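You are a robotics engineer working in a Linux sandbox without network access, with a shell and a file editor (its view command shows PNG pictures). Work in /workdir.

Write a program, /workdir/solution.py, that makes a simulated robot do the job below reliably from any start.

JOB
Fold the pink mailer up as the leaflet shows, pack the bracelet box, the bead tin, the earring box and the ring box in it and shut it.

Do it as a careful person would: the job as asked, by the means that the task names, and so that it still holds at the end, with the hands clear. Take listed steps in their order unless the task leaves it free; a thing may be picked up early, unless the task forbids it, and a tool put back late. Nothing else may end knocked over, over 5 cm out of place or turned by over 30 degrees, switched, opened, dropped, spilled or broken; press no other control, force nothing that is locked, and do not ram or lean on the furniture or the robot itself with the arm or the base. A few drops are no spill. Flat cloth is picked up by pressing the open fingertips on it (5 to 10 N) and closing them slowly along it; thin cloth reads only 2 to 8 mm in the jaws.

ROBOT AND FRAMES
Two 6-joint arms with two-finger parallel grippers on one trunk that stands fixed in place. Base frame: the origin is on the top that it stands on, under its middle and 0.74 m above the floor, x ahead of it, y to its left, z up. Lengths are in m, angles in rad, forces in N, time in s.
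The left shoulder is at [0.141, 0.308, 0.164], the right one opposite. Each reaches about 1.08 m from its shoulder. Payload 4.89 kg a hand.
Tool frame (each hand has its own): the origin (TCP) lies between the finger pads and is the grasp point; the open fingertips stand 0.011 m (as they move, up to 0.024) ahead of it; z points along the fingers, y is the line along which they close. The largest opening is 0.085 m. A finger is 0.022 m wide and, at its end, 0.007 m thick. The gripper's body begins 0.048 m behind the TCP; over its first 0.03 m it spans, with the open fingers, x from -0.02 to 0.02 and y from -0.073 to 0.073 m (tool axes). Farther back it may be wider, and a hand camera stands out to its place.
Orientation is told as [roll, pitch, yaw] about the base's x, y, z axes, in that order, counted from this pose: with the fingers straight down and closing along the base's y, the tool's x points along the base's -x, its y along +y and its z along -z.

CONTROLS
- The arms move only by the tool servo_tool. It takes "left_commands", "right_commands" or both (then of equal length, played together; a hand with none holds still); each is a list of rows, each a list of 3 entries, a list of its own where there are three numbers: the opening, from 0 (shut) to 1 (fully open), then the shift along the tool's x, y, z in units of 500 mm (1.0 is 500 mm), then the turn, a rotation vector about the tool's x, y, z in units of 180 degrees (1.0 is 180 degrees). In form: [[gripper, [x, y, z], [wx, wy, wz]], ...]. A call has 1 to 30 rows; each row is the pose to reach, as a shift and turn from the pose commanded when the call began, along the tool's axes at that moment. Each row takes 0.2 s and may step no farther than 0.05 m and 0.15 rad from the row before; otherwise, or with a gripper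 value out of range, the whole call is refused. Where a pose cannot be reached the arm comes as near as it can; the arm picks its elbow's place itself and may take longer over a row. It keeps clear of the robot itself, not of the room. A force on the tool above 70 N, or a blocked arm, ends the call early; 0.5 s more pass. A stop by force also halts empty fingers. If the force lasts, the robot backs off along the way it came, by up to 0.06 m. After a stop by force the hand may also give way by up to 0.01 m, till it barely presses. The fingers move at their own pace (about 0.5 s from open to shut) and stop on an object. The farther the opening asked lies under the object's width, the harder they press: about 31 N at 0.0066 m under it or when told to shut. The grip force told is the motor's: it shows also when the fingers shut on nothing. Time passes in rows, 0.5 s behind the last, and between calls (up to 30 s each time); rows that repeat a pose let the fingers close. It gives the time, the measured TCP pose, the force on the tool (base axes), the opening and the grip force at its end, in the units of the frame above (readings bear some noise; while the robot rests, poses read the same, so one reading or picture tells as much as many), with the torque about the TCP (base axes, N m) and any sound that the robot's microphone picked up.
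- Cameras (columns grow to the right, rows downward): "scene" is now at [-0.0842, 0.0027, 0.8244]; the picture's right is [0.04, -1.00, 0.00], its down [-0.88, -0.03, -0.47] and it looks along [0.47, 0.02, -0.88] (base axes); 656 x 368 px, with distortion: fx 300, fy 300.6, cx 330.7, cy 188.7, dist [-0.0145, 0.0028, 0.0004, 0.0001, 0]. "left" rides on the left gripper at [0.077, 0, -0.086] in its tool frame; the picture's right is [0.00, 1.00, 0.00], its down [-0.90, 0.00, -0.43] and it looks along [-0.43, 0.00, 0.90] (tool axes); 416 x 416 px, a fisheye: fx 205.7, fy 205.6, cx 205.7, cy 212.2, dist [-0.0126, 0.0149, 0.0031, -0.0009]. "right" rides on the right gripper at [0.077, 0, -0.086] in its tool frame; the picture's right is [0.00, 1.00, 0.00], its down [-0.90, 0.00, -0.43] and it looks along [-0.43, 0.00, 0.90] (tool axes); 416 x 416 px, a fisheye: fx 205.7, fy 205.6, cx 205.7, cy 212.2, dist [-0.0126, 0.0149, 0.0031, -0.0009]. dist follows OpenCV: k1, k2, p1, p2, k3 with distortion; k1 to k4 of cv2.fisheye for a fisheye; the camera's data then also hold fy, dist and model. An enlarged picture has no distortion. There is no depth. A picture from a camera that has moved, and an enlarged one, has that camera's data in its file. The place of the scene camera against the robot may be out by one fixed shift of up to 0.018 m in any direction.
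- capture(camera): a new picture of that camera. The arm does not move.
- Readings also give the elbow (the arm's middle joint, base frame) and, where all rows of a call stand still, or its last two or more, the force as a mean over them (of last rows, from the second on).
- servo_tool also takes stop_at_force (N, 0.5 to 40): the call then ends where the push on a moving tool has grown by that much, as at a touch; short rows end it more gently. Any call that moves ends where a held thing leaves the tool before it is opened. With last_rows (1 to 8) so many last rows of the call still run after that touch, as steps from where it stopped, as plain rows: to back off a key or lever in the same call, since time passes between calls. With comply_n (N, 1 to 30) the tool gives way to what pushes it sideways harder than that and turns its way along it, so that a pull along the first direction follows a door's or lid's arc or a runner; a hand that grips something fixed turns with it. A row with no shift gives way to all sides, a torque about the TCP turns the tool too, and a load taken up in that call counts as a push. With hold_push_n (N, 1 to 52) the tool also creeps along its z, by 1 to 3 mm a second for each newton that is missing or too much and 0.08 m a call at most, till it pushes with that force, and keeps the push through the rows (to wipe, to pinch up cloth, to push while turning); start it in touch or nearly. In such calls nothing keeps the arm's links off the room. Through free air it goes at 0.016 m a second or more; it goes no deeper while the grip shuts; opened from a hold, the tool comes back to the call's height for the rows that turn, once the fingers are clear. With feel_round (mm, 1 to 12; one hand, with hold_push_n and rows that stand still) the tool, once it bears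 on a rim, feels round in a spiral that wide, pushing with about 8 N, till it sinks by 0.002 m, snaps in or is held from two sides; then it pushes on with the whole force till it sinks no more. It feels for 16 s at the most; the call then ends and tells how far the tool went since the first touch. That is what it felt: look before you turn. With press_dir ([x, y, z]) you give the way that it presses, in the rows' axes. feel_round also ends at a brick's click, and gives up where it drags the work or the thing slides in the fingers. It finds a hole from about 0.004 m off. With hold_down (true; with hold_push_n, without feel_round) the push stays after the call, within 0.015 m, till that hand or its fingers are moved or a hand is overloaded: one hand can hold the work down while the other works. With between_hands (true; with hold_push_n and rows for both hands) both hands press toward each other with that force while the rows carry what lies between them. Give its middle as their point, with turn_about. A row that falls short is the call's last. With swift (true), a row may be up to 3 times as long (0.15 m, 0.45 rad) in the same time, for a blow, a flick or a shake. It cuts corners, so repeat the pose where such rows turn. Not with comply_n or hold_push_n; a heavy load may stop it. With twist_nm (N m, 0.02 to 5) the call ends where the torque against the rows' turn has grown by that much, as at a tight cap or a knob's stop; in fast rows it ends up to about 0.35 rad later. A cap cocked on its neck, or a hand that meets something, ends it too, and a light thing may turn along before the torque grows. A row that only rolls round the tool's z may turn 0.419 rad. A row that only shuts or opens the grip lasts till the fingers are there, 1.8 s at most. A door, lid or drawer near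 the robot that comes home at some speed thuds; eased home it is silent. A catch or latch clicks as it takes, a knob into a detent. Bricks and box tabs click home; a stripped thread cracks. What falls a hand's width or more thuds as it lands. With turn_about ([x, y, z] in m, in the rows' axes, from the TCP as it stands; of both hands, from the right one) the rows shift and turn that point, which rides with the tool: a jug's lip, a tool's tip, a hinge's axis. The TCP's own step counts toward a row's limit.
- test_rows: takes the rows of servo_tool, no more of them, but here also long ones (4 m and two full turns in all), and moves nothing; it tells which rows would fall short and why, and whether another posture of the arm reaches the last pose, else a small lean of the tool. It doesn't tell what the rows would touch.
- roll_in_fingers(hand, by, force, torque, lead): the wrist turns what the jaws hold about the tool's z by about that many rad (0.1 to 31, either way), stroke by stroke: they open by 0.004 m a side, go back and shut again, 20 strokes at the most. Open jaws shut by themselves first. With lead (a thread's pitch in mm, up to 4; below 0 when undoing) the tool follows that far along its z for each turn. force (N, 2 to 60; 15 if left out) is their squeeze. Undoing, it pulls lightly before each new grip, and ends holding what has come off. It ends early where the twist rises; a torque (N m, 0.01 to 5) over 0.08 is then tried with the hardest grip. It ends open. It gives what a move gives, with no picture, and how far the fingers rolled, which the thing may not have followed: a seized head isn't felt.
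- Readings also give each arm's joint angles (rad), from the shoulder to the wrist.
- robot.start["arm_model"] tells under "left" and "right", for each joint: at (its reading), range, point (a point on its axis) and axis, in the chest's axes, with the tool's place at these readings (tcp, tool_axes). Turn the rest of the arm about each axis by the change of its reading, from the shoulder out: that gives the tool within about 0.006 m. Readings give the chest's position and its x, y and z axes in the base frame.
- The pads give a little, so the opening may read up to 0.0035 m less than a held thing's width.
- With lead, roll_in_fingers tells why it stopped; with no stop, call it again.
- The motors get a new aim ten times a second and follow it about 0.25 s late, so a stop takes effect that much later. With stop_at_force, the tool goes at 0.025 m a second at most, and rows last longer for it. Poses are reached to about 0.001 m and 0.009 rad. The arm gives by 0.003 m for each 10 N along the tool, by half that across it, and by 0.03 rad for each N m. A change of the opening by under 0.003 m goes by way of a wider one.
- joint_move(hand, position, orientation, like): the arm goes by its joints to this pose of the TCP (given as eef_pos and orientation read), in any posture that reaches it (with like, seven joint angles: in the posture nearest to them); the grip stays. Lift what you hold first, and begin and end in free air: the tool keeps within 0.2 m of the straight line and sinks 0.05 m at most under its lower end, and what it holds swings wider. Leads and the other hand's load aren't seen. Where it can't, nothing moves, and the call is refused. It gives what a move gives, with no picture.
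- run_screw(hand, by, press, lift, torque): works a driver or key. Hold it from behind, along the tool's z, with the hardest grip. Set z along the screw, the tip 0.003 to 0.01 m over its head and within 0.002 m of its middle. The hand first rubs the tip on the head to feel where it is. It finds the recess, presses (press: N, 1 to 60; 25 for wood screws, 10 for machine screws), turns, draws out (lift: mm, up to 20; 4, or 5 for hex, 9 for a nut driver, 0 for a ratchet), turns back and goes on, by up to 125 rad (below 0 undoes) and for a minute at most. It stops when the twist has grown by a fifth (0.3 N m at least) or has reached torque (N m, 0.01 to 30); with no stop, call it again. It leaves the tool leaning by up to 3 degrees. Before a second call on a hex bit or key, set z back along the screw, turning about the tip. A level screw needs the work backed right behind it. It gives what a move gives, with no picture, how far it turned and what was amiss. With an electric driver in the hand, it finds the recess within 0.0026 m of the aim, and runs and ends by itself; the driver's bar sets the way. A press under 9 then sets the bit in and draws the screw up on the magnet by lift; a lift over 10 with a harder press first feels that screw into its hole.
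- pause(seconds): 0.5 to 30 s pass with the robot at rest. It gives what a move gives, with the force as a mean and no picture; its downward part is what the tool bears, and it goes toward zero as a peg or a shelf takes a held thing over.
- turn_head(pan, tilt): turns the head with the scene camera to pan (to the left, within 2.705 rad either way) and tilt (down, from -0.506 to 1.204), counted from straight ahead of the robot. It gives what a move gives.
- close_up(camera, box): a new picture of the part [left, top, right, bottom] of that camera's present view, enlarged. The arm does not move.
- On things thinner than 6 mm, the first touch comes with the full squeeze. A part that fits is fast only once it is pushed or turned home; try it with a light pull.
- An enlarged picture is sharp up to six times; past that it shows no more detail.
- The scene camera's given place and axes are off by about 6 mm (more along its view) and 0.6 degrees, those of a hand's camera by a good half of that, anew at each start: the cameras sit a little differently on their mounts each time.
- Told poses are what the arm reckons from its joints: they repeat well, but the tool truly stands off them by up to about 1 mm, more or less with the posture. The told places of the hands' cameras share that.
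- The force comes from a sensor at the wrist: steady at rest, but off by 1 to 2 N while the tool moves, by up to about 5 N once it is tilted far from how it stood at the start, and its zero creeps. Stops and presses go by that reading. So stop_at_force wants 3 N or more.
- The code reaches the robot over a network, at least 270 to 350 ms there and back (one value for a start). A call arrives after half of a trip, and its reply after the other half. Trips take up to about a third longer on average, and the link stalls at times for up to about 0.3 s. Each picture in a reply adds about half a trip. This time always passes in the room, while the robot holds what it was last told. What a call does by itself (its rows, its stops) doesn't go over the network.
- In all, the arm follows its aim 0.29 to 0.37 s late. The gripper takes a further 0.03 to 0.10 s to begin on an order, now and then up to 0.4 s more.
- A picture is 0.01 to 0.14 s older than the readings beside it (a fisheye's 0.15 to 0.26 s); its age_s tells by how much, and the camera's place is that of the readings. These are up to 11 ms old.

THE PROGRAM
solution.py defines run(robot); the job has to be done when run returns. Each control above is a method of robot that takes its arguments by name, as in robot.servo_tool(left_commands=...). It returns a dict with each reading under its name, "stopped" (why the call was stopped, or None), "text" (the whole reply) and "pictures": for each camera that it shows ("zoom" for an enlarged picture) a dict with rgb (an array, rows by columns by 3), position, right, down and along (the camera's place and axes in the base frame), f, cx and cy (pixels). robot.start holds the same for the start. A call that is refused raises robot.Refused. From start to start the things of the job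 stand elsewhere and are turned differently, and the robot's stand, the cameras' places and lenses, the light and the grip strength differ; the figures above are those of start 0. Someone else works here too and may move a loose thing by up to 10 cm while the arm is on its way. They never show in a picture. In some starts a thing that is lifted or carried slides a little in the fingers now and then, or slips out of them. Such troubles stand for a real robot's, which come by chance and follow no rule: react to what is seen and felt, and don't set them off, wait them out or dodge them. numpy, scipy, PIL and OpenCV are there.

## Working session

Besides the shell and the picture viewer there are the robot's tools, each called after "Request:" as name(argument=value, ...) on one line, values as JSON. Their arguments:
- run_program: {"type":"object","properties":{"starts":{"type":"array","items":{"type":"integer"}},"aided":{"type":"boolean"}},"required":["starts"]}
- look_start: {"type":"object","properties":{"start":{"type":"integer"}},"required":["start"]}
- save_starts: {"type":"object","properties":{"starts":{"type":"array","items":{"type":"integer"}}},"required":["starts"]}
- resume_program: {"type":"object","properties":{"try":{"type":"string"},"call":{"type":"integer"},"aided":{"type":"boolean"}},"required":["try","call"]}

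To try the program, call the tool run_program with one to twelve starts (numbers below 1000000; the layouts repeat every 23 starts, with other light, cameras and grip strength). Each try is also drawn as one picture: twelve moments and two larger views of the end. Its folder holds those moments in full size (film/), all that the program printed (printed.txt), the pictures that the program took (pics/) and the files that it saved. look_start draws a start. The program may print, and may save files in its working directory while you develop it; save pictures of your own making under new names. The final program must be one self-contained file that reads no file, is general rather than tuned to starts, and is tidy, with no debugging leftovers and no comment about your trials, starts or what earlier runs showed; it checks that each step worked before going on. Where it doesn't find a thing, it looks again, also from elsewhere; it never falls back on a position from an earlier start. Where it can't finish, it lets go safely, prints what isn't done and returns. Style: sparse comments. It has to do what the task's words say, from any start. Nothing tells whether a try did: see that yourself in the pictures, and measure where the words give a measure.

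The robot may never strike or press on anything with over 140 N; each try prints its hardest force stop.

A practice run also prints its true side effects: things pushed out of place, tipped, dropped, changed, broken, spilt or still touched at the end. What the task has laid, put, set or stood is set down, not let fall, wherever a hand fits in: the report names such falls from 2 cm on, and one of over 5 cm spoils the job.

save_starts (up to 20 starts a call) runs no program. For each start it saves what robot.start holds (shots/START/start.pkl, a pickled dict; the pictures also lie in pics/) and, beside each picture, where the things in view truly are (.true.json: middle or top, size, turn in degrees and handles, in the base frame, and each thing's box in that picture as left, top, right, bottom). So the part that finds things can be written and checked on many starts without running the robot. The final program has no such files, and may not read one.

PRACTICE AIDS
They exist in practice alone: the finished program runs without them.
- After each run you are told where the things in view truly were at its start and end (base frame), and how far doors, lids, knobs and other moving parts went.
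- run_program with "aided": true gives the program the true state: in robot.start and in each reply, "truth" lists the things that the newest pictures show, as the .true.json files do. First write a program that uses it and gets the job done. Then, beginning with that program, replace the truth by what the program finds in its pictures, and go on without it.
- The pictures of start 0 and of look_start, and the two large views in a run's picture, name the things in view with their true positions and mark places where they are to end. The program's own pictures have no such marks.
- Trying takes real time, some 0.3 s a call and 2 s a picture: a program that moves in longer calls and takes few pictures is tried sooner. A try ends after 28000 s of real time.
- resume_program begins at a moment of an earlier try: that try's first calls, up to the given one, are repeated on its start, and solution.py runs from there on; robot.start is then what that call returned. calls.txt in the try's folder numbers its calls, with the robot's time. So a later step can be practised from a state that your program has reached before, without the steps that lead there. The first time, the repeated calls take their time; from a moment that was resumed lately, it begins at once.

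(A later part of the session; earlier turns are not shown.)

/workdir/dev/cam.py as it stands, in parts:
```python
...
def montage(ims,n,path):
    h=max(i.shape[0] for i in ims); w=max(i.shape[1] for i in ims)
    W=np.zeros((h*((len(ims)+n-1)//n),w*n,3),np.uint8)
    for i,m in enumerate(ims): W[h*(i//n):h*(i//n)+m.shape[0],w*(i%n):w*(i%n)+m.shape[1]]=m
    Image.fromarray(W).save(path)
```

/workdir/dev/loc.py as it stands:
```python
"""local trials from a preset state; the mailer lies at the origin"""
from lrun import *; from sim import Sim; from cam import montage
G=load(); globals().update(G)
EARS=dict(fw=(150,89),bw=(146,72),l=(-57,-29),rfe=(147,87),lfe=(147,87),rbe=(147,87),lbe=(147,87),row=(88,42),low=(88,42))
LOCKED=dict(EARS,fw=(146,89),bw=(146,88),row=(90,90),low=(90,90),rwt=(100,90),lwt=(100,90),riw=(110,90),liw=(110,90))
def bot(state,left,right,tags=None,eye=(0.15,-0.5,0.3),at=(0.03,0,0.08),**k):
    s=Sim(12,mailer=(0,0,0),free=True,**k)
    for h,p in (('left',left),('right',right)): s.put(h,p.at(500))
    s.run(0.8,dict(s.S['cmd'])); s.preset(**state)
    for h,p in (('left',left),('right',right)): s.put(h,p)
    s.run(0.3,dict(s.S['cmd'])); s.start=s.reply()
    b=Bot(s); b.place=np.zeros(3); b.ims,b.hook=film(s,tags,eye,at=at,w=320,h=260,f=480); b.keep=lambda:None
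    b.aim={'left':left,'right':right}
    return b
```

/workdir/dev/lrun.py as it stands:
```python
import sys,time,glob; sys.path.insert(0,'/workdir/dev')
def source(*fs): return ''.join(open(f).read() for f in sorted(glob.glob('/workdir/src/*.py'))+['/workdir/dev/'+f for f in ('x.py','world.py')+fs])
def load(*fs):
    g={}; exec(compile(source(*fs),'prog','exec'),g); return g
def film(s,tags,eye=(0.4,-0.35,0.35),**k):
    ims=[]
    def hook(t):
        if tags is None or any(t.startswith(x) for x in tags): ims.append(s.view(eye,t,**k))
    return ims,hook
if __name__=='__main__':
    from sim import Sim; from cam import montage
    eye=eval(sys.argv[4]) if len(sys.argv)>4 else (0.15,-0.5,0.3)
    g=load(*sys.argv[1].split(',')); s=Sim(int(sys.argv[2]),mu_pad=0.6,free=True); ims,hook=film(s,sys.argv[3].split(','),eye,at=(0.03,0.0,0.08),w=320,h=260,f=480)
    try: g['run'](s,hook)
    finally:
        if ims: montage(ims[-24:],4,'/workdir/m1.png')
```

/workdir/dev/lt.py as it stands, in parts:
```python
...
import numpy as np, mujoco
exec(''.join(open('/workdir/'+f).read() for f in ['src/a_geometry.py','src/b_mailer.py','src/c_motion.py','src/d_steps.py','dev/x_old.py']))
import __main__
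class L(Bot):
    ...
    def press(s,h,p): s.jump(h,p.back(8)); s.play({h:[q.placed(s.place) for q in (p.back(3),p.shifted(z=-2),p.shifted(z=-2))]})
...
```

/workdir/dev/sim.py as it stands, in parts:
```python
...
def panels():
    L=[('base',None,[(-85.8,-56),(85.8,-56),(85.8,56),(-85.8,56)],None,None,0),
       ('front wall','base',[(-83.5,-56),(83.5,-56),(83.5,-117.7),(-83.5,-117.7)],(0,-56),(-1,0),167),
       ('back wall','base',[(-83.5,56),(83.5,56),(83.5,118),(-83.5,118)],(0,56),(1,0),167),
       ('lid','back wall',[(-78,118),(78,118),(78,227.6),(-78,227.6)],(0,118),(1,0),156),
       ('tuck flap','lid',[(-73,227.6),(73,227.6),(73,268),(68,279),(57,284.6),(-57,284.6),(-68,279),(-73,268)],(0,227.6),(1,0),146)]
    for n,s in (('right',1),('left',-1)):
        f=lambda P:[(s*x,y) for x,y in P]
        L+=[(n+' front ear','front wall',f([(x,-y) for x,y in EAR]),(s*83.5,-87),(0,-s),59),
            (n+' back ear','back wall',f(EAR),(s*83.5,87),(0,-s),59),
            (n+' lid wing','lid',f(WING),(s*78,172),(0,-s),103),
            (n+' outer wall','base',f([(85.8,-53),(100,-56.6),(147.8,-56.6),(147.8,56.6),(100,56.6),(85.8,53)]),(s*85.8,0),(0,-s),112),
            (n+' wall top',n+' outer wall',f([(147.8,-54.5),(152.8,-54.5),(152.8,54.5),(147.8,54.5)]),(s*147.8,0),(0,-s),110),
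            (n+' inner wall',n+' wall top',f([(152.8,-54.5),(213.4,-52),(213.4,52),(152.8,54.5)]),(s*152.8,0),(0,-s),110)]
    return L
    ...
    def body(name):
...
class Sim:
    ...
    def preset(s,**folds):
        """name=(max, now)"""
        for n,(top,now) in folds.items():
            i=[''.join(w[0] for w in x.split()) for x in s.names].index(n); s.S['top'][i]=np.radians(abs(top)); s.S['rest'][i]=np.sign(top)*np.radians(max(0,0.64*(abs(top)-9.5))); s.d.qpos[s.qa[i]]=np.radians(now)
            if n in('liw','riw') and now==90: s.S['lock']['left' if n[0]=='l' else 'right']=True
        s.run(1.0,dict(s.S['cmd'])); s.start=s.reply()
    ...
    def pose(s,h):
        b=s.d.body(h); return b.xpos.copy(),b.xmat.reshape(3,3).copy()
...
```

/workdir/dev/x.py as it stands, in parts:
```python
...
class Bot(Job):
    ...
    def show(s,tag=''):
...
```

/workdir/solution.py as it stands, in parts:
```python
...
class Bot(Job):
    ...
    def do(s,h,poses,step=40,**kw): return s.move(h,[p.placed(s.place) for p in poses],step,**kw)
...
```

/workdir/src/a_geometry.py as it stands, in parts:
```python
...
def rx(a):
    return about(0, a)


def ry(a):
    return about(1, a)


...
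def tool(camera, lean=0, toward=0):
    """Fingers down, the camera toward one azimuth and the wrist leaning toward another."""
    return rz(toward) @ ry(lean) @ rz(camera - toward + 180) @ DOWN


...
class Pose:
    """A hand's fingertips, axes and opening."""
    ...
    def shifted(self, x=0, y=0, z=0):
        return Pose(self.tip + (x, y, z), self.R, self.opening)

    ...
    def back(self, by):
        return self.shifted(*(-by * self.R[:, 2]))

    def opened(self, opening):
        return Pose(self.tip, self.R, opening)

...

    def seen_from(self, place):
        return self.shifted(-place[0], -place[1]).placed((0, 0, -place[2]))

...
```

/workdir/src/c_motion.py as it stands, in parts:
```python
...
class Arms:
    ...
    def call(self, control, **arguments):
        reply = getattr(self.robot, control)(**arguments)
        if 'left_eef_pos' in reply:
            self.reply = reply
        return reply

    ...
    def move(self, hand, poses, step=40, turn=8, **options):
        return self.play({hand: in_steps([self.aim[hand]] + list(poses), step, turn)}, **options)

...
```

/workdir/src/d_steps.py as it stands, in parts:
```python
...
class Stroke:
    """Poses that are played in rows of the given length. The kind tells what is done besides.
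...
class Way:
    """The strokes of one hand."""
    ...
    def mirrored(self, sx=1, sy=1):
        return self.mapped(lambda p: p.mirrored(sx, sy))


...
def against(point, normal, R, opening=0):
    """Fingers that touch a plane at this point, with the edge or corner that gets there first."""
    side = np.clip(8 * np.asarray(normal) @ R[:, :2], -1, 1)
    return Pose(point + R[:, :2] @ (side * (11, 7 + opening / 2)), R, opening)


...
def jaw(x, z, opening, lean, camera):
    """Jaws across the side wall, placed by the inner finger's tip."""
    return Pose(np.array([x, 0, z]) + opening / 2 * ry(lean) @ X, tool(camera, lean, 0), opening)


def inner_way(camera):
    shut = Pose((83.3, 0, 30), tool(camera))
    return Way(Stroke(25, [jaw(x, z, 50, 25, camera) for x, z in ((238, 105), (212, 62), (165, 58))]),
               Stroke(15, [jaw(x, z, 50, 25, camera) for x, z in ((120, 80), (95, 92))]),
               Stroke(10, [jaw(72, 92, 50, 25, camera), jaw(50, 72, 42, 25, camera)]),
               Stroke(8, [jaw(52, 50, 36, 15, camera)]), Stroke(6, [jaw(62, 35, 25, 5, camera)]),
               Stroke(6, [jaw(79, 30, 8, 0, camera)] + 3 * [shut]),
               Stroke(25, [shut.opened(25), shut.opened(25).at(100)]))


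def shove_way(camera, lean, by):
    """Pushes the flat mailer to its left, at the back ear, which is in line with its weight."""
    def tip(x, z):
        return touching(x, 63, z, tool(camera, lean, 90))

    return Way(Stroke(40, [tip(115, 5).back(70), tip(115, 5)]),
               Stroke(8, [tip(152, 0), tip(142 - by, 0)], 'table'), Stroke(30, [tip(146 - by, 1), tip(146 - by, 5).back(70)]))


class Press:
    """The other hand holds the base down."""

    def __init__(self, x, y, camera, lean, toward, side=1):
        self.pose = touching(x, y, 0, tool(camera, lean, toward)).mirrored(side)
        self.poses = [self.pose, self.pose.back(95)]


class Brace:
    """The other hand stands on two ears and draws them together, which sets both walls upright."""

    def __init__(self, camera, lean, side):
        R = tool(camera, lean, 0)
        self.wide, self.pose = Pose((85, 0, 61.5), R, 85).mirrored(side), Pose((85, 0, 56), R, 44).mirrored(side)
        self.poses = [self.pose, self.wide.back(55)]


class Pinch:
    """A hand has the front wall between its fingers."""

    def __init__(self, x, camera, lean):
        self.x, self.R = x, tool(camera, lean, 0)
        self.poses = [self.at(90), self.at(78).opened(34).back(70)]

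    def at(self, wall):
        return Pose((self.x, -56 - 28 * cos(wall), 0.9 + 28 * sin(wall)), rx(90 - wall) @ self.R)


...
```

```bash
cd /workdir
python3 - <<'EOF'
s=open('src/a_geometry.py').read()
s=s.replace('''    def seen_from(self, place):''','''    def turned(self, R, point):
        return Pose(point + R @ (self.tip - point), R @ self.R, self.opening)

    def seen_from(self, place):''')
open('src/a_geometry.py','w').write(s)
s=open('src/d_steps.py').read()
a=s.index('def inner_way'); b=s.index('def shove_way')
s=s[:a]+'''def inner_way(camera):
    """The jaws close from an inward lean, so that the inner pad lifts the tabs along the floor to their slots."""
    shut = Pose((83.3, 0, 24), tool(camera))
    closing = [jaw(*a, camera) for a in ((52, 32, 44, -12), (56.5, 22, 38, -12), (66, 22, 26, -8.5), (73.5, 22, 16, -4), (78.5, 22, 9, -1))]
    return Way(Stroke(25, [jaw(x, z, 50, 25, camera) for x, z in ((238, 105), (212, 62), (165, 58))]),
               Stroke(15, [jaw(x, z, 50, 25, camera) for x, z in ((120, 80), (95, 92))]),
               Stroke(10, [jaw(72, 92, 50, 25, camera), jaw(50, 72, 42, 25, camera)]),
               Stroke(8, [jaw(52, 50, 36, 15, camera)]), Stroke(4, closing + 3 * [shut], 'lock'),
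               Stroke(25, [shut.opened(25), shut.opened(25).at(100)]))


HINGE = np.array([0, 56, 62.9])
LID, TUCK = 109.6, 57


def on_lid(lid, along, tuck=0, beyond=0):
    """A point on the middle line of the lid or its tuck. The lid is upright at 0 and shut at 90."""
    return HINGE + along * rx(lid) @ Z + beyond * rx(lid + tuck) @ Z


def wing_way(lid, camera, lean, tilt):
    """One finger sweeps the wing round to the front, then the jaws squeeze it against the lid."""
    def at(x, front, rear):
        tip = HINGE + (x, -(front + rear) / 2, 70)
        return Pose(tip, rx(tilt) @ tool(camera, lean, 0), front - rear).turned(rx(lid), HINGE)

    return Way(Stroke(30, [at(118, -38, -48).back(70), at(118, -38, -48), at(118, -15, -30)]),
               Stroke(10, [at(114, 15, -25), at(102, 37, -25), at(88, 45, -25), at(70, 45, -25), at(60, 38, -18)]),
               Stroke(8, [at(60, 15, -8)] + 3 * [at(60, 3, -3)], 'squeeze'),
               Stroke(25, [at(64, 30, -14), at(100, 45, -14).back(20), at(100, 45, -14).back(80)]))


def tuck_way(lid, camera, x, aside):
    """Takes the tuck loosely between the jaws and bends it forward while the lid goes back."""
    def at(lid, tuck, opening, beyond=13):
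        return Pose(on_lid(lid, LID, tuck, beyond) + x * X, rx(lid + tuck) @ tool(camera, aside, 0), opening)

    return Way(Stroke(25, [at(lid, 0, 60, 85), at(lid, 0, 60)]), Stroke(12, [at(lid, 0, 5)]),
               Stroke(10, [at(lid + u * (-55 - lid), 95 * u, 5) for u in np.linspace(0, 1, 6)[1:]]),
               Stroke(20, [at(-45, 70, 30), at(-40, 62, 40, 90)]))


def astride(lid, tuck, lean, camera, grip=36):
    """Jaws with one fingertip on the lid and the other on the tuck."""
    R = rx(lean)
    front = on_lid(lid, LID, tuck, grip) + 0.85 * rx(lid + tuck) @ Y
    normal = rx(lid) @ Y
    opening = min(80, ((HINGE - front) @ normal + 0.85) / (R[:, 1] @ normal))
    return Pose(front + opening / 2 * R[:, 1], R @ tool(camera), opening)


def lid_way(lid, camera):
    """Swings the lid forward, folds the tuck between the jaws, steers it behind the front wall and presses the lid home."""
    def push(lid, along, lean, opening=0, off=0):
        R = rx(lean) @ tool(camera)
        return against(on_lid(lid, along) + (0.85 + off) * rx(lid) @ Y, rx(lid) @ Y, R, opening)

    def heel(lid, along, lean, opening):
        return Pose(on_lid(lid, along) + 0.85 * rx(lid) @ Y - opening / 2 * rx(lean) @ Y, rx(lean) @ tool(camera), opening)

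    first = astride(32, 108, -2, camera)
    return Way(Stroke(30, [push(lid, 92, -30, off=35).back(70), push(lid, 92, -30, off=35)]),
               Stroke(12, [push(a, 92, lean) for a, lean in ((lid + 10, -25), (0, -18), (20, -10), (45, 0), (72, 0))], 'wings'),
               Stroke(25, [push(45, 92, 0), push(20, 92, 0), push(5, 100, 0).shifted(z=40)]),
               Stroke(25, [first.opened(70).shifted(y=-2, z=75), first.opened(70).shifted(y=-2, z=45)]),
               Stroke(6, [first.opened(60).shifted(z=20), first]),
               Stroke(6, [astride(a, 108, lean, camera) for a, lean in ((44, 8), (56, 16), (67, 22))], 'tuck'),
               Stroke(6, [heel(68, 62, 12, 80), heel(80, 60, 0, 80), heel(89, 60, 0, 80)]),
               Stroke(25, [heel(89, 60, 0, 80).shifted(z=75)]))


'''+s[b:]
s=s.replace('''class Pinch:''','''class Rest:
    """The other hand stands with both fingertips on a side wall."""

    def __init__(self, lean, side):
        R = tool(0, lean, 0)
        self.pose = Pose((86.7, -8, 63.7) + 7.5 * ry(lean) @ X, R, 50).mirrored(side)
        self.poses = [self.pose, self.pose.back(60)]


class Pinch:''')
open('src/d_steps.py','w').write(s)
EOF
sed -i 's/^EAR=.*/EAR=[(83.5,57.4),(131,57.6),(135,62),(135,100),(110,112.5),(83.5,115.5)]/' dev/sim.py
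cat > dev/l2.py <<'EOF'
from loc import *
OP=sys.argv[1]; lid=float(sys.argv[2]) if len(sys.argv)>2 else -29
WINGS=dict(LOCKED,rlw=(150,90),llw=(150,90))
state,way={'wing':(LOCKED,wing_way(lid,0,40,10)),'tuck':(WINGS,tuck_way(lid,0,0,0)),'lid':(dict(WINGS,tf=(88,50)),lid_way(lid,0))}[OP]
hold=Rest(22,-1)
b=bot(state,hold.pose.back(10),way.poses[0],mu_pad=float(os.environ.get('MU',0.9)),eye={'wing':(0.15,-0.45,0.4)}.get(OP,(0.6,-0.12,0.2)),at=(0.03,0.02,0.12))
b.do('left',2*[hold.pose.back(-5)],5); b.ims.clear()
for s in way.strokes:
    for p in s.poses: b.move('right',[p],s.step)
b.call('pause',seconds=2); b.show('end')
montage(b.ims[1:][:24],5,'/workdir/m1.png')
EOF
sed -i 's/^from lrun import \*;/import os; from lrun import *;/' dev/loc.py; dev/py dev/l2.py wing; cut -c1-200 log.txt
```

```text
1 do t4/0 [4 3 1 2] bw=78 fw=88 lbe=89 lfe=89 liw=90 low=90 lwt=90 l=-23 rbe=89 rfe=89 riw=90 row=90 rwt=90 | l[-92.   -8.7  59.3] F[ 0.5 -5.6 11.9] w50
2 <module> t5/1 [4 2 1 2] l=-20 | r[163. 145. 154.] F[0. 0. 0.] w10
3 <module> t6/1 [4 1 1 1] bw=80 l=-11 | r[118.  127.5 103.3] F[0. 0. 0.] w10
4 <module> t7/1 [4 1 1 1] bw=81 | r[118.  109.6 113.2] F[-0.  0.  0.] w15
    > touch right back/right lid wing
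5 <module> t8/1 [4 1 1 1] bw=91 l=-7 rlw=5 | r[114.   94.4 121.7] F[ 0.2  0.5 -0.1] w40
    > touch left lid wing/left outer, right back/right lid wing
6 <module> t10/2 [4 1 3 1]1 llw=-9 l=-3 rlw=36 | r[102.3  84.9 127.2] F[1.5 1.3 0.3] w62
    > touch left lid wing/left outer, right back/right lid wing
7 <module> t11/2 [4 1 4 1]2 llw=-6 rlw=79 | r[ 88.6  81.4 129.3] F[2.7 1.  0.3] w70
    > touch left lid wing/left outer, right back/right lid wing
8 <module> t12/2 [4 2 5 1]3 llw=-3 l=-6 rlw=129 | r[ 71.   81.3 129.5] F[4.1 0.3 1. ] w70
    > touch left lid wing/left outer
9 <module> t13/3 [4 2 4 2]2 llw=0 l=-15 rlw=137 | r[ 60.5  81.2 129.1] F[ 2.1 -0.2  0.1] w56
10 <module> t14/3 [4 2 2 2]1 bw=76 l=-5 rlw=143 | r[ 59.9  86.7 125.6] F[-0.1 -0.8 -0.7] w23
    > touch lid/right inner
11 <module> t15/3 [4 2 2 2]1 bw=79 l=-8 rlw=170 | r[ 60.   89.9 124.1] F[ 0.   0.  -0.2] w7
12 <module> t16/3 [4 2 2 2]1  | r[ 60.   89.9 124.1] F[ 0.3  0.1 -0. ] w6
13 <module> t17/4 [4 2 2 2]1  | r[ 60.1  90.  124.2] F[0.5 0.2 0.1] w6
14 <module> t19/4 [4 2 4 1]2 bw=76 l=-6 rlw=122 | r[ 64.1  83.  128. ] F[ 0.7  0.1 -0.1] w44
    > touch lid/right inner
15 <module> t20/4 [4 2 1 1] rlw=90 | r[112.8  81.4 146.1] F[ 0.  0. -0.] w59
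16 <module> t22/4 [5 2 1 1] fw=86 | r[151.4  96.3 189.6] F[ 0.  0. -0.] w59
17 end t23/5 [5 2 1 1]  | r[151.4  96.3 189.6] F[ 0.  0. -0.] w59
```

View /workdir/m1.png

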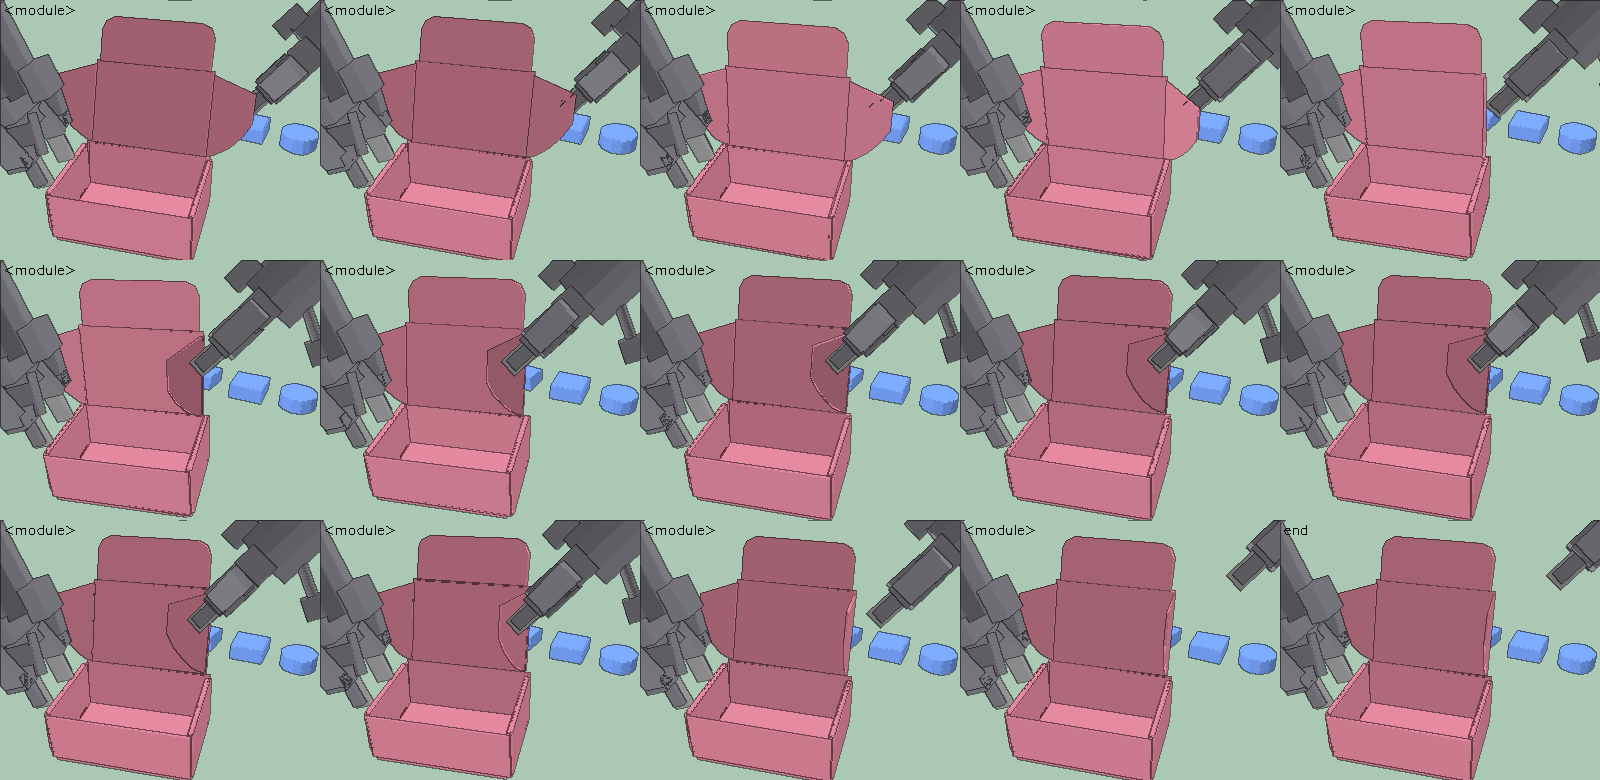

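```bash
cd /workdir && python3 - <<'EOF'
s=open('dev/loc.py').read()
s=s.replace("s.preset(**state)\n","s.preset(**state); a=s.m.body('base').jntadr[0]; a=s.m.jnt_qposadr[a]; s.d.qpos[a:a+7]=[0,0,0.00085,1,0,0,0]; s.d.qvel[:]=0\n")
s=s.replace("    s=Sim(12,mailer=(0,0,0),free=True,**k)\n","    s=Sim(12,mailer=(0,0,0),free=True,**k)\n    if packed: s.m.body('base').mass[0]+=0.08\n").replace("at=(0.03,0,0.08),**k","at=(0.03,0,0.08),packed=True,**k")
open('dev/loc.py','w').write(s)
EOF
dev/py dev/l2.py tuck -12; cut -c1-200 log.txt; cp m1.png m2.png;  dev/py dev/l2.py lid -29; cut -c1-200 log.txt
```

```text
1 do t4/0 [1 1 1 -0] bw=78 fw=88 lbe=90 lfe=90 liw=90 llw=88 low=91 lwt=90 l=-29 rbe=89 rfe=89 riw=90 rlw=89 row=90 rwt=90 | l[-92.4  -7.9  59.8] F[-1.5  2.  11.7] w50
2 <module> t5/0 [1 1 1 -0]  | r[ -0.   96.5 253.2] F[0. 0. 0.] w60
3 <module> t6/1 [1 1 1 -0]  | r[ -0.   81.5 182.8] F[0. 0. 0.] w60
4 <module> t8/1 [1 1 1 -0] l=-31 | r[  0.   81.5 182.8] F[0. 0. 0.] w5
5 <module> t9/1 [1 1 1 -0]  | r[ -0.   94.9 178.5] F[0. 0. 0.] w5
6 <module> t10/2 [1 1 1 -0]  | r[  0.  107.5 171.4] F[0. 0. 0.] w5
7 <module> t11/2 [1 1 1 -1] l=-29 | r[  0.  118.9 161.8] F[0. 0. 0.] w5
8 <module> t12/2 [1 1 1 -1]  | r[  0.  129.  149.8] F[0. 0. 0.] w5
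9 <module> t14/2 [1 1 1 -1]  | r[  0.  137.4 135.7] F[-0. -0.  0.] w5
10 <module> t15/3 [1 1 1 -1]  | r[  0.  128.  152.2] F[ 0. -0.  0.] w30
11 <module> t17/3 [2 1 1 -1]  | r[  0.   92.7 230.3] F[ 0. -0.  0.] w40
12 end t18/3 [2 1 1 -1]  | r[  0.   92.7 230.3] F[ 0. -0.  0.] w40
1 do t4/0 [1 1 1 -0] bw=79 fw=88 lbe=90 lfe=90 liw=90 llw=88 low=91 lwt=90 l=-29 rbe=89 rfe=89 riw=90 rlw=89 row=90 rwt=90 tf=50 | l[-92.5  -7.9  60. ] F[-1.1 -0.1 13.6] w51
2 <module> t5/0 [1 1 1 -0]  | r[ -0.  173.  183.1] F[0. 0. 0.] w0
3 <module> t6/1 [1 1 1 -0]  | r[  0.  138.  122.5] F[0. 0. 0.] w0
4 <module> t8/1 [1 1 1 -0] bw=85 l=-9 | r[ -0.   93.1 146.7] F[-0.   0.1 -0. ] w0
    > touch lid/right back, right heel/tuck flap
5 <module> t9/1 [1 1 1 -0] bw=91 l=1 | r[  0.   63.5 152.7] F[0.  0.3 0. ] w0
    > touch lid/right back
6 <module> t11/2 [1 1 1 -0] l=20 | r[  0.   32.3 148.5] F[0.2 0.3 0.1] w0
    > touch lid/right back
7 <module> t12/2 [1 1 1 -0] l=43 | r[ -0.   -1.4 128.7] F[0.1 0.4 0.4] w0
    > touch lid/right back
8 <module> t14/3 [1 1 1 -0] l=71 | r[ -0.  -24.2  92.3] F[-0.   0.3  0.6] w0
    > touch lid/right back
9 <module> t15/3 [1 0 1 -0] l=43 | r[ -0.   -1.4 128.6] F[-0.   0.1  0.1] w0
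    > touch lid/right back
10 <module> t16/3 [1 0 1 -0] bw=88 l=33 | r[ -0.   32.3 149.6] F[-0.  0.  0.] w0
11 <module> t18/4 [2 -1 1 -0] bw=85 l=30 | r[ -0.   55.1 202.6] F[-0.  0.  0.] w0
12 <module> t19/4 [2 -1 1 -0] fw=86 l=27 | r[ -0.   -6.6 203.1] F[-0.  0.  0.] w70
13 <module> t20/4 [2 -1 1 0] bw=83 | r[ -0.   -6.6 173.1] F[-0.  0.  0.] w70
14 <module> t22/4 [2 -1 1 0] bw=76 l=42 tf=45 | r[  0.5  -4.7 149.6] F[ 3.1 -1.5  4.5] w61
15 <module> t24/5 [4 -4 2 -0]2 bw=74 low=89 l=47 tf=49 | r[  3.   -6.4 142.4] F[ 18.6 -15.5  36.2] w63
16 <module> t25/5 [4 -4 2 0]2 l=58 | r[  3.  -20.1 126.6] F[ 17.4 -20.2  31.2] w64
17 <module> t27/6 [4 -3 2 1]2 l=70 tf=46 | r[  3.  -29.3 108.5] F[ 17.8 -25.3  27.1] w65
18 <module> t28/6 [3 4 1 2]1 bw=71 l=82 tf=39 | r[  2.5 -30.9  88. ] F[ 12.  -17.7  14.6] w68
19 <module> t30/7 [4 4 1 2] l=90 | r[  0.  -40.3  78.8] F[-0.2  0.1  0.6] w80
20 <module> t31/7 [5 3 1 1] l=98 tf=37 | r[  0.  -43.   74.4] F[ 0.4 -0.2  0.8] w80
21 <module> t32/8 [5 3 1 1] l=104 tf=12 | r[  0.1 -44.   65.7] F[ 0.8 -0.4  3.1] w80
22 <module> t34/8 [5 3 1 1] l=62 tf=35 | r[  0.  -44.  139.8] F[ 0.1 -0.1  0.2] w80
23 end t35/9 [5 3 1 1]  | r[  0.  -44.  139.8] F[ 0.1 -0.1  0.2] w80
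```

View /workdir/m1.png

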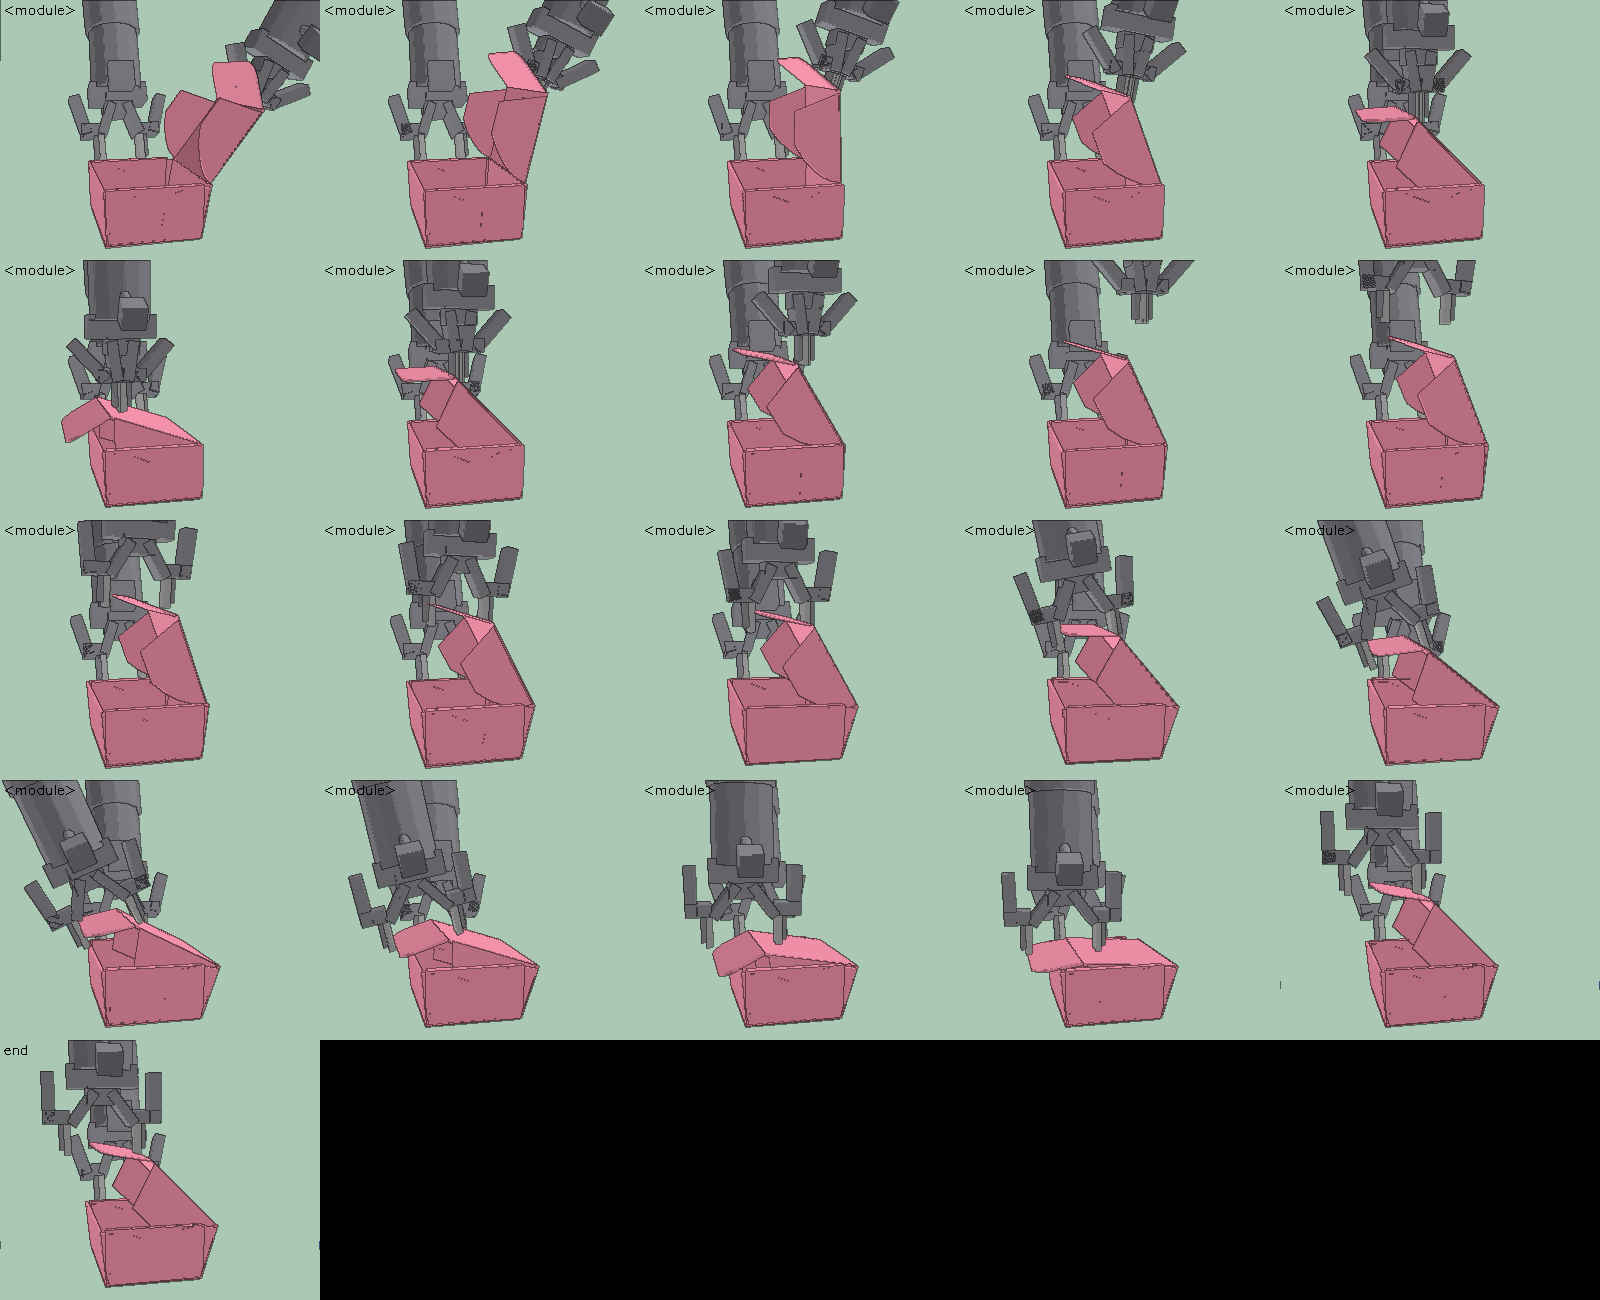

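```bash
cd /workdir && python3 - <<'EOF'
s=open('src/d_steps.py').read()
a=s.index('def astride'); b=s.index('def shove_way')
s=s[:a]+'''def lid_way(lid, camera):
    """The front finger swings the lid forward and runs on over the tuck. The jaws then steer the corner home."""
    def push(lid, lean, off=0):
        return against(on_lid(lid, 95) + (0.85 + off) * rx(lid) @ Y, rx(lid) @ Y, rx(lean) @ tool(camera), 40)

    def astride(lid, tuck, lean, grip=38, opening=None):
        front, normal, across = on_lid(lid, LID, tuck, grip) + 0.85 * rx(lid + tuck) @ Y, rx(lid) @ Y, rx(lean) @ Y
        opening = opening or ((HINGE - front) @ normal + 0.85) / (across @ normal)
        return Pose(front + opening / 2 * across, rx(lean) @ tool(camera), opening)

    def heel(lid, along, lean, opening):
        return Pose(on_lid(lid, along) + 0.85 * rx(lid) @ Y - opening / 2 * rx(lean) @ Y, rx(lean) @ tool(camera), opening)

    return Way(Stroke(30, [push(lid, -30, 35).back(70), push(lid, -30, 35)]),
               Stroke(12, [push(a, lean) for a, lean in ((lid + 10, -25), (0, -20), (20, -12), (44, 0))], 'wings'),
               Stroke(8, [astride(42, 50, 0, 0, 40), astride(40, 62, 0, 38, 45)]),
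               Stroke(5, [astride(40, 85, 3, 38, 56), astride(41, 110, 6), astride(54, 110, 16), astride(66, 110, 24, 35)], 'tuck'),
               Stroke(6, [heel(68, 62, 12, 82), heel(80, 58, 0, 82), heel(89, 58, 0, 82)]),
               Stroke(25, [heel(89, 58, 0, 82).shifted(z=75)]))


'''+s[b:]
open('src/d_steps.py','w').write(s)
s=open('dev/sim.py').read()
import re
s=re.sub(r'EAR=\[.*','EAR=[(83.5,57.4),(131,57.6),(135,62),(135,100),(110,114),(83.5,116.3)]',s,1)
s=s.replace("f([(147.8,-54.5),(152.8,-54.5),(152.8,54.5),(147.8,54.5)])","f([(147.8,-53.5),(152.8,-53.5),(152.8,53.5),(147.8,53.5)])").replace("f([(152.8,-54.5),(213.4,-52),(213.4,52),(152.8,54.5)])","f([(152.8,-53.5),(213.4,-52),(213.4,52),(152.8,53.5)])")
open('dev/sim.py','w').write(s)
EOF
dev/py dev/l2.py tuck -35; cut -c1-200 log.txt; cp m1.png m2.png;  dev/py dev/l2.py lid -35; cut -c1-200 log.txt
```

```text
1 do t4/0 [0 1 1 -0] bw=82 fw=88 lbe=90 lfe=90 liw=90 llw=88 low=91 lwt=90 l=-28 rbe=89 rfe=89 riw=90 rlw=89 row=90 rwt=90 | l[-92.6  -7.8  60. ] F[-2.3  2.5 12.3] w50
2 <module> t5/1 [0 1 1 -0]  | r[ -0.  167.6 222.3] F[0. 0. 0.] w60
3 <module> t6/1 [1 1 1 -0]  | r[  0.  126.3 163.3] F[0. 0. 0.] w60
4 <module> t8/1 [1 1 1 -0] l=-23 | r[  0.  126.3 163.3] F[ 0.  0. -0.] w5
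    > touch right inner/tuck flap
5 <module> t9/1 [1 1 1 -0] tf=7 | r[  0.2 129.4 160.5] F[ 0.6 -0.1  0.6] w5
    > touch right heel/tuck flap
6 <module> t10/2 [1 0 1 -0] l=-27 tf=25 | r[  0.3 131.8 156.3] F[ 1.5 -0.1  0.9] w5
    > touch right heel/tuck flap
7 <module> t11/2 [1 0 1 -0] l=-29 tf=42 | r[  0.2 133.8 150.6] F[ 1.4 -0.3  0.7] w5
    > touch right heel/tuck flap
8 <module> t12/3 [1 0 1 -0] l=-32 tf=65 | r[  0.3 135.7 144.1] F[2.  0.6 1.8] w5
    > touch right heel/tuck flap
9 <module> t14/3 [1 0 1 -0] bw=88 l=-45 tf=87 | r[  0.4 137.6 136.3] F[2.5 1.2 2.7] w5
10 <module> t15/3 [1 0 1 -0] bw=82 l=-24 tf=44 | r[ -0.  128.  152.2] F[0.  0.1 0.1] w30
    > touch right inner/tuck flap
11 <module> t17/4 [1 0 1 -0]  | r[  0.   92.7 230.3] F[0. 0. 0.] w40
12 end t18/4 [1 0 1 -0]  | r[  0.   92.7 230.3] F[0. 0. 0.] w40
1 do t4/0 [1 1 1 -1] bw=82 fw=88 lbe=90 lfe=90 liw=90 llw=88 low=91 lwt=90 l=-28 rbe=89 rfe=89 riw=90 rlw=88 row=90 rwt=90 tf=50 | l[-92.5  -7.8  59.8] F[-1.2  0.9 12.7] w50
2 <module> t5/1 [1 1 1 -1]  | r[ -0.  198.2 167.3] F[0. 0. 0.] w40
3 <module> t6/1 [1 1 1 -1]  | r[ -0.  163.2 106.7] F[0. 0. 0.] w40
4 <module> t8/1 [1 1 1 -0] l=-9 | r[ -0.  121.4 137.2] F[-0.  0. -0.] w40
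    > touch lid/right back, right heel/tuck flap
5 <module> t10/2 [1 1 1 -0] bw=91 l=1 | r[ -0.   82.2 148.7] F[-0.1  0.2  0. ] w40
    > touch lid/right back
6 <module> t11/2 [1 1 1 -0] l=20 | r[ -0.   50.8 146.9] F[-0.   0.3  0.1] w40
    > touch lid/right back
7 <module> t12/2 [2 1 1 -0] l=43 | r[ -0.   17.7 131.9] F[-0.1  0.4  0.4] w40
    > touch lid/right back
8 <module> t14/3 [2 0 1 -0] l=41 | r[ -0.1   2.5 145.6] F[ 0.3 -0.5  1.1] w40
    > touch lid/right back
9 <module> t16/3 [2 0 1 -0] tf=58 | r[ -0.  -29.4 140. ] F[ 0.4 -0.4  0.7] w45
10 <module> t17/4 [2 0 1 0] bw=87 l=46 tf=76 | r[  0.1 -18.3 127.6] F[ 0.7 -0.8  1. ] w56
11 <module> t19/4 [2 0 1 0] bw=82 fw=86 l=54 tf=94 | r[  0.2 -13.  115.6] F[ 1.  -1.4  1.4] w45
12 <module> t20/4 [2 0 1 0] l=66 | r[  0.3 -21.8  97.9] F[ 1.4 -1.6  1.2] w47
13 <module> t22/5 [2 0 1 0] l=76 tf=93 | r[  0.5 -26.9  82.4] F[ 2.6 -1.7  1.2] w46
14 <module> t24/5 [2 0 1 0] fw=82 l=78 tf=86 | r[  0.1 -41.3  78.6] F[0.4 0.1 0.6] w82
15 <module> t25/5 [2 -0 1 0] l=88 | r[  0.1 -42.   73.9] F[ 0. -0.  0.] w82
16 <module> t26/6 [2 -0 1 0] l=96 tf=81 | r[  0.  -43.   64.8] F[ 0.1 -0.   0.1] w82
17 <module> t28/6 [2 -0 1 -0]  | r[  0.  -43.  139.7] F[ 0. -0.  0.] w82
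18 end t29/6 [2 -0 1 -0]  | r[  0.  -43.  139.7] F[ 0. -0.  0.] w82<stdin>:28: DeprecationWarning: 'count' is passed as positional argument
```

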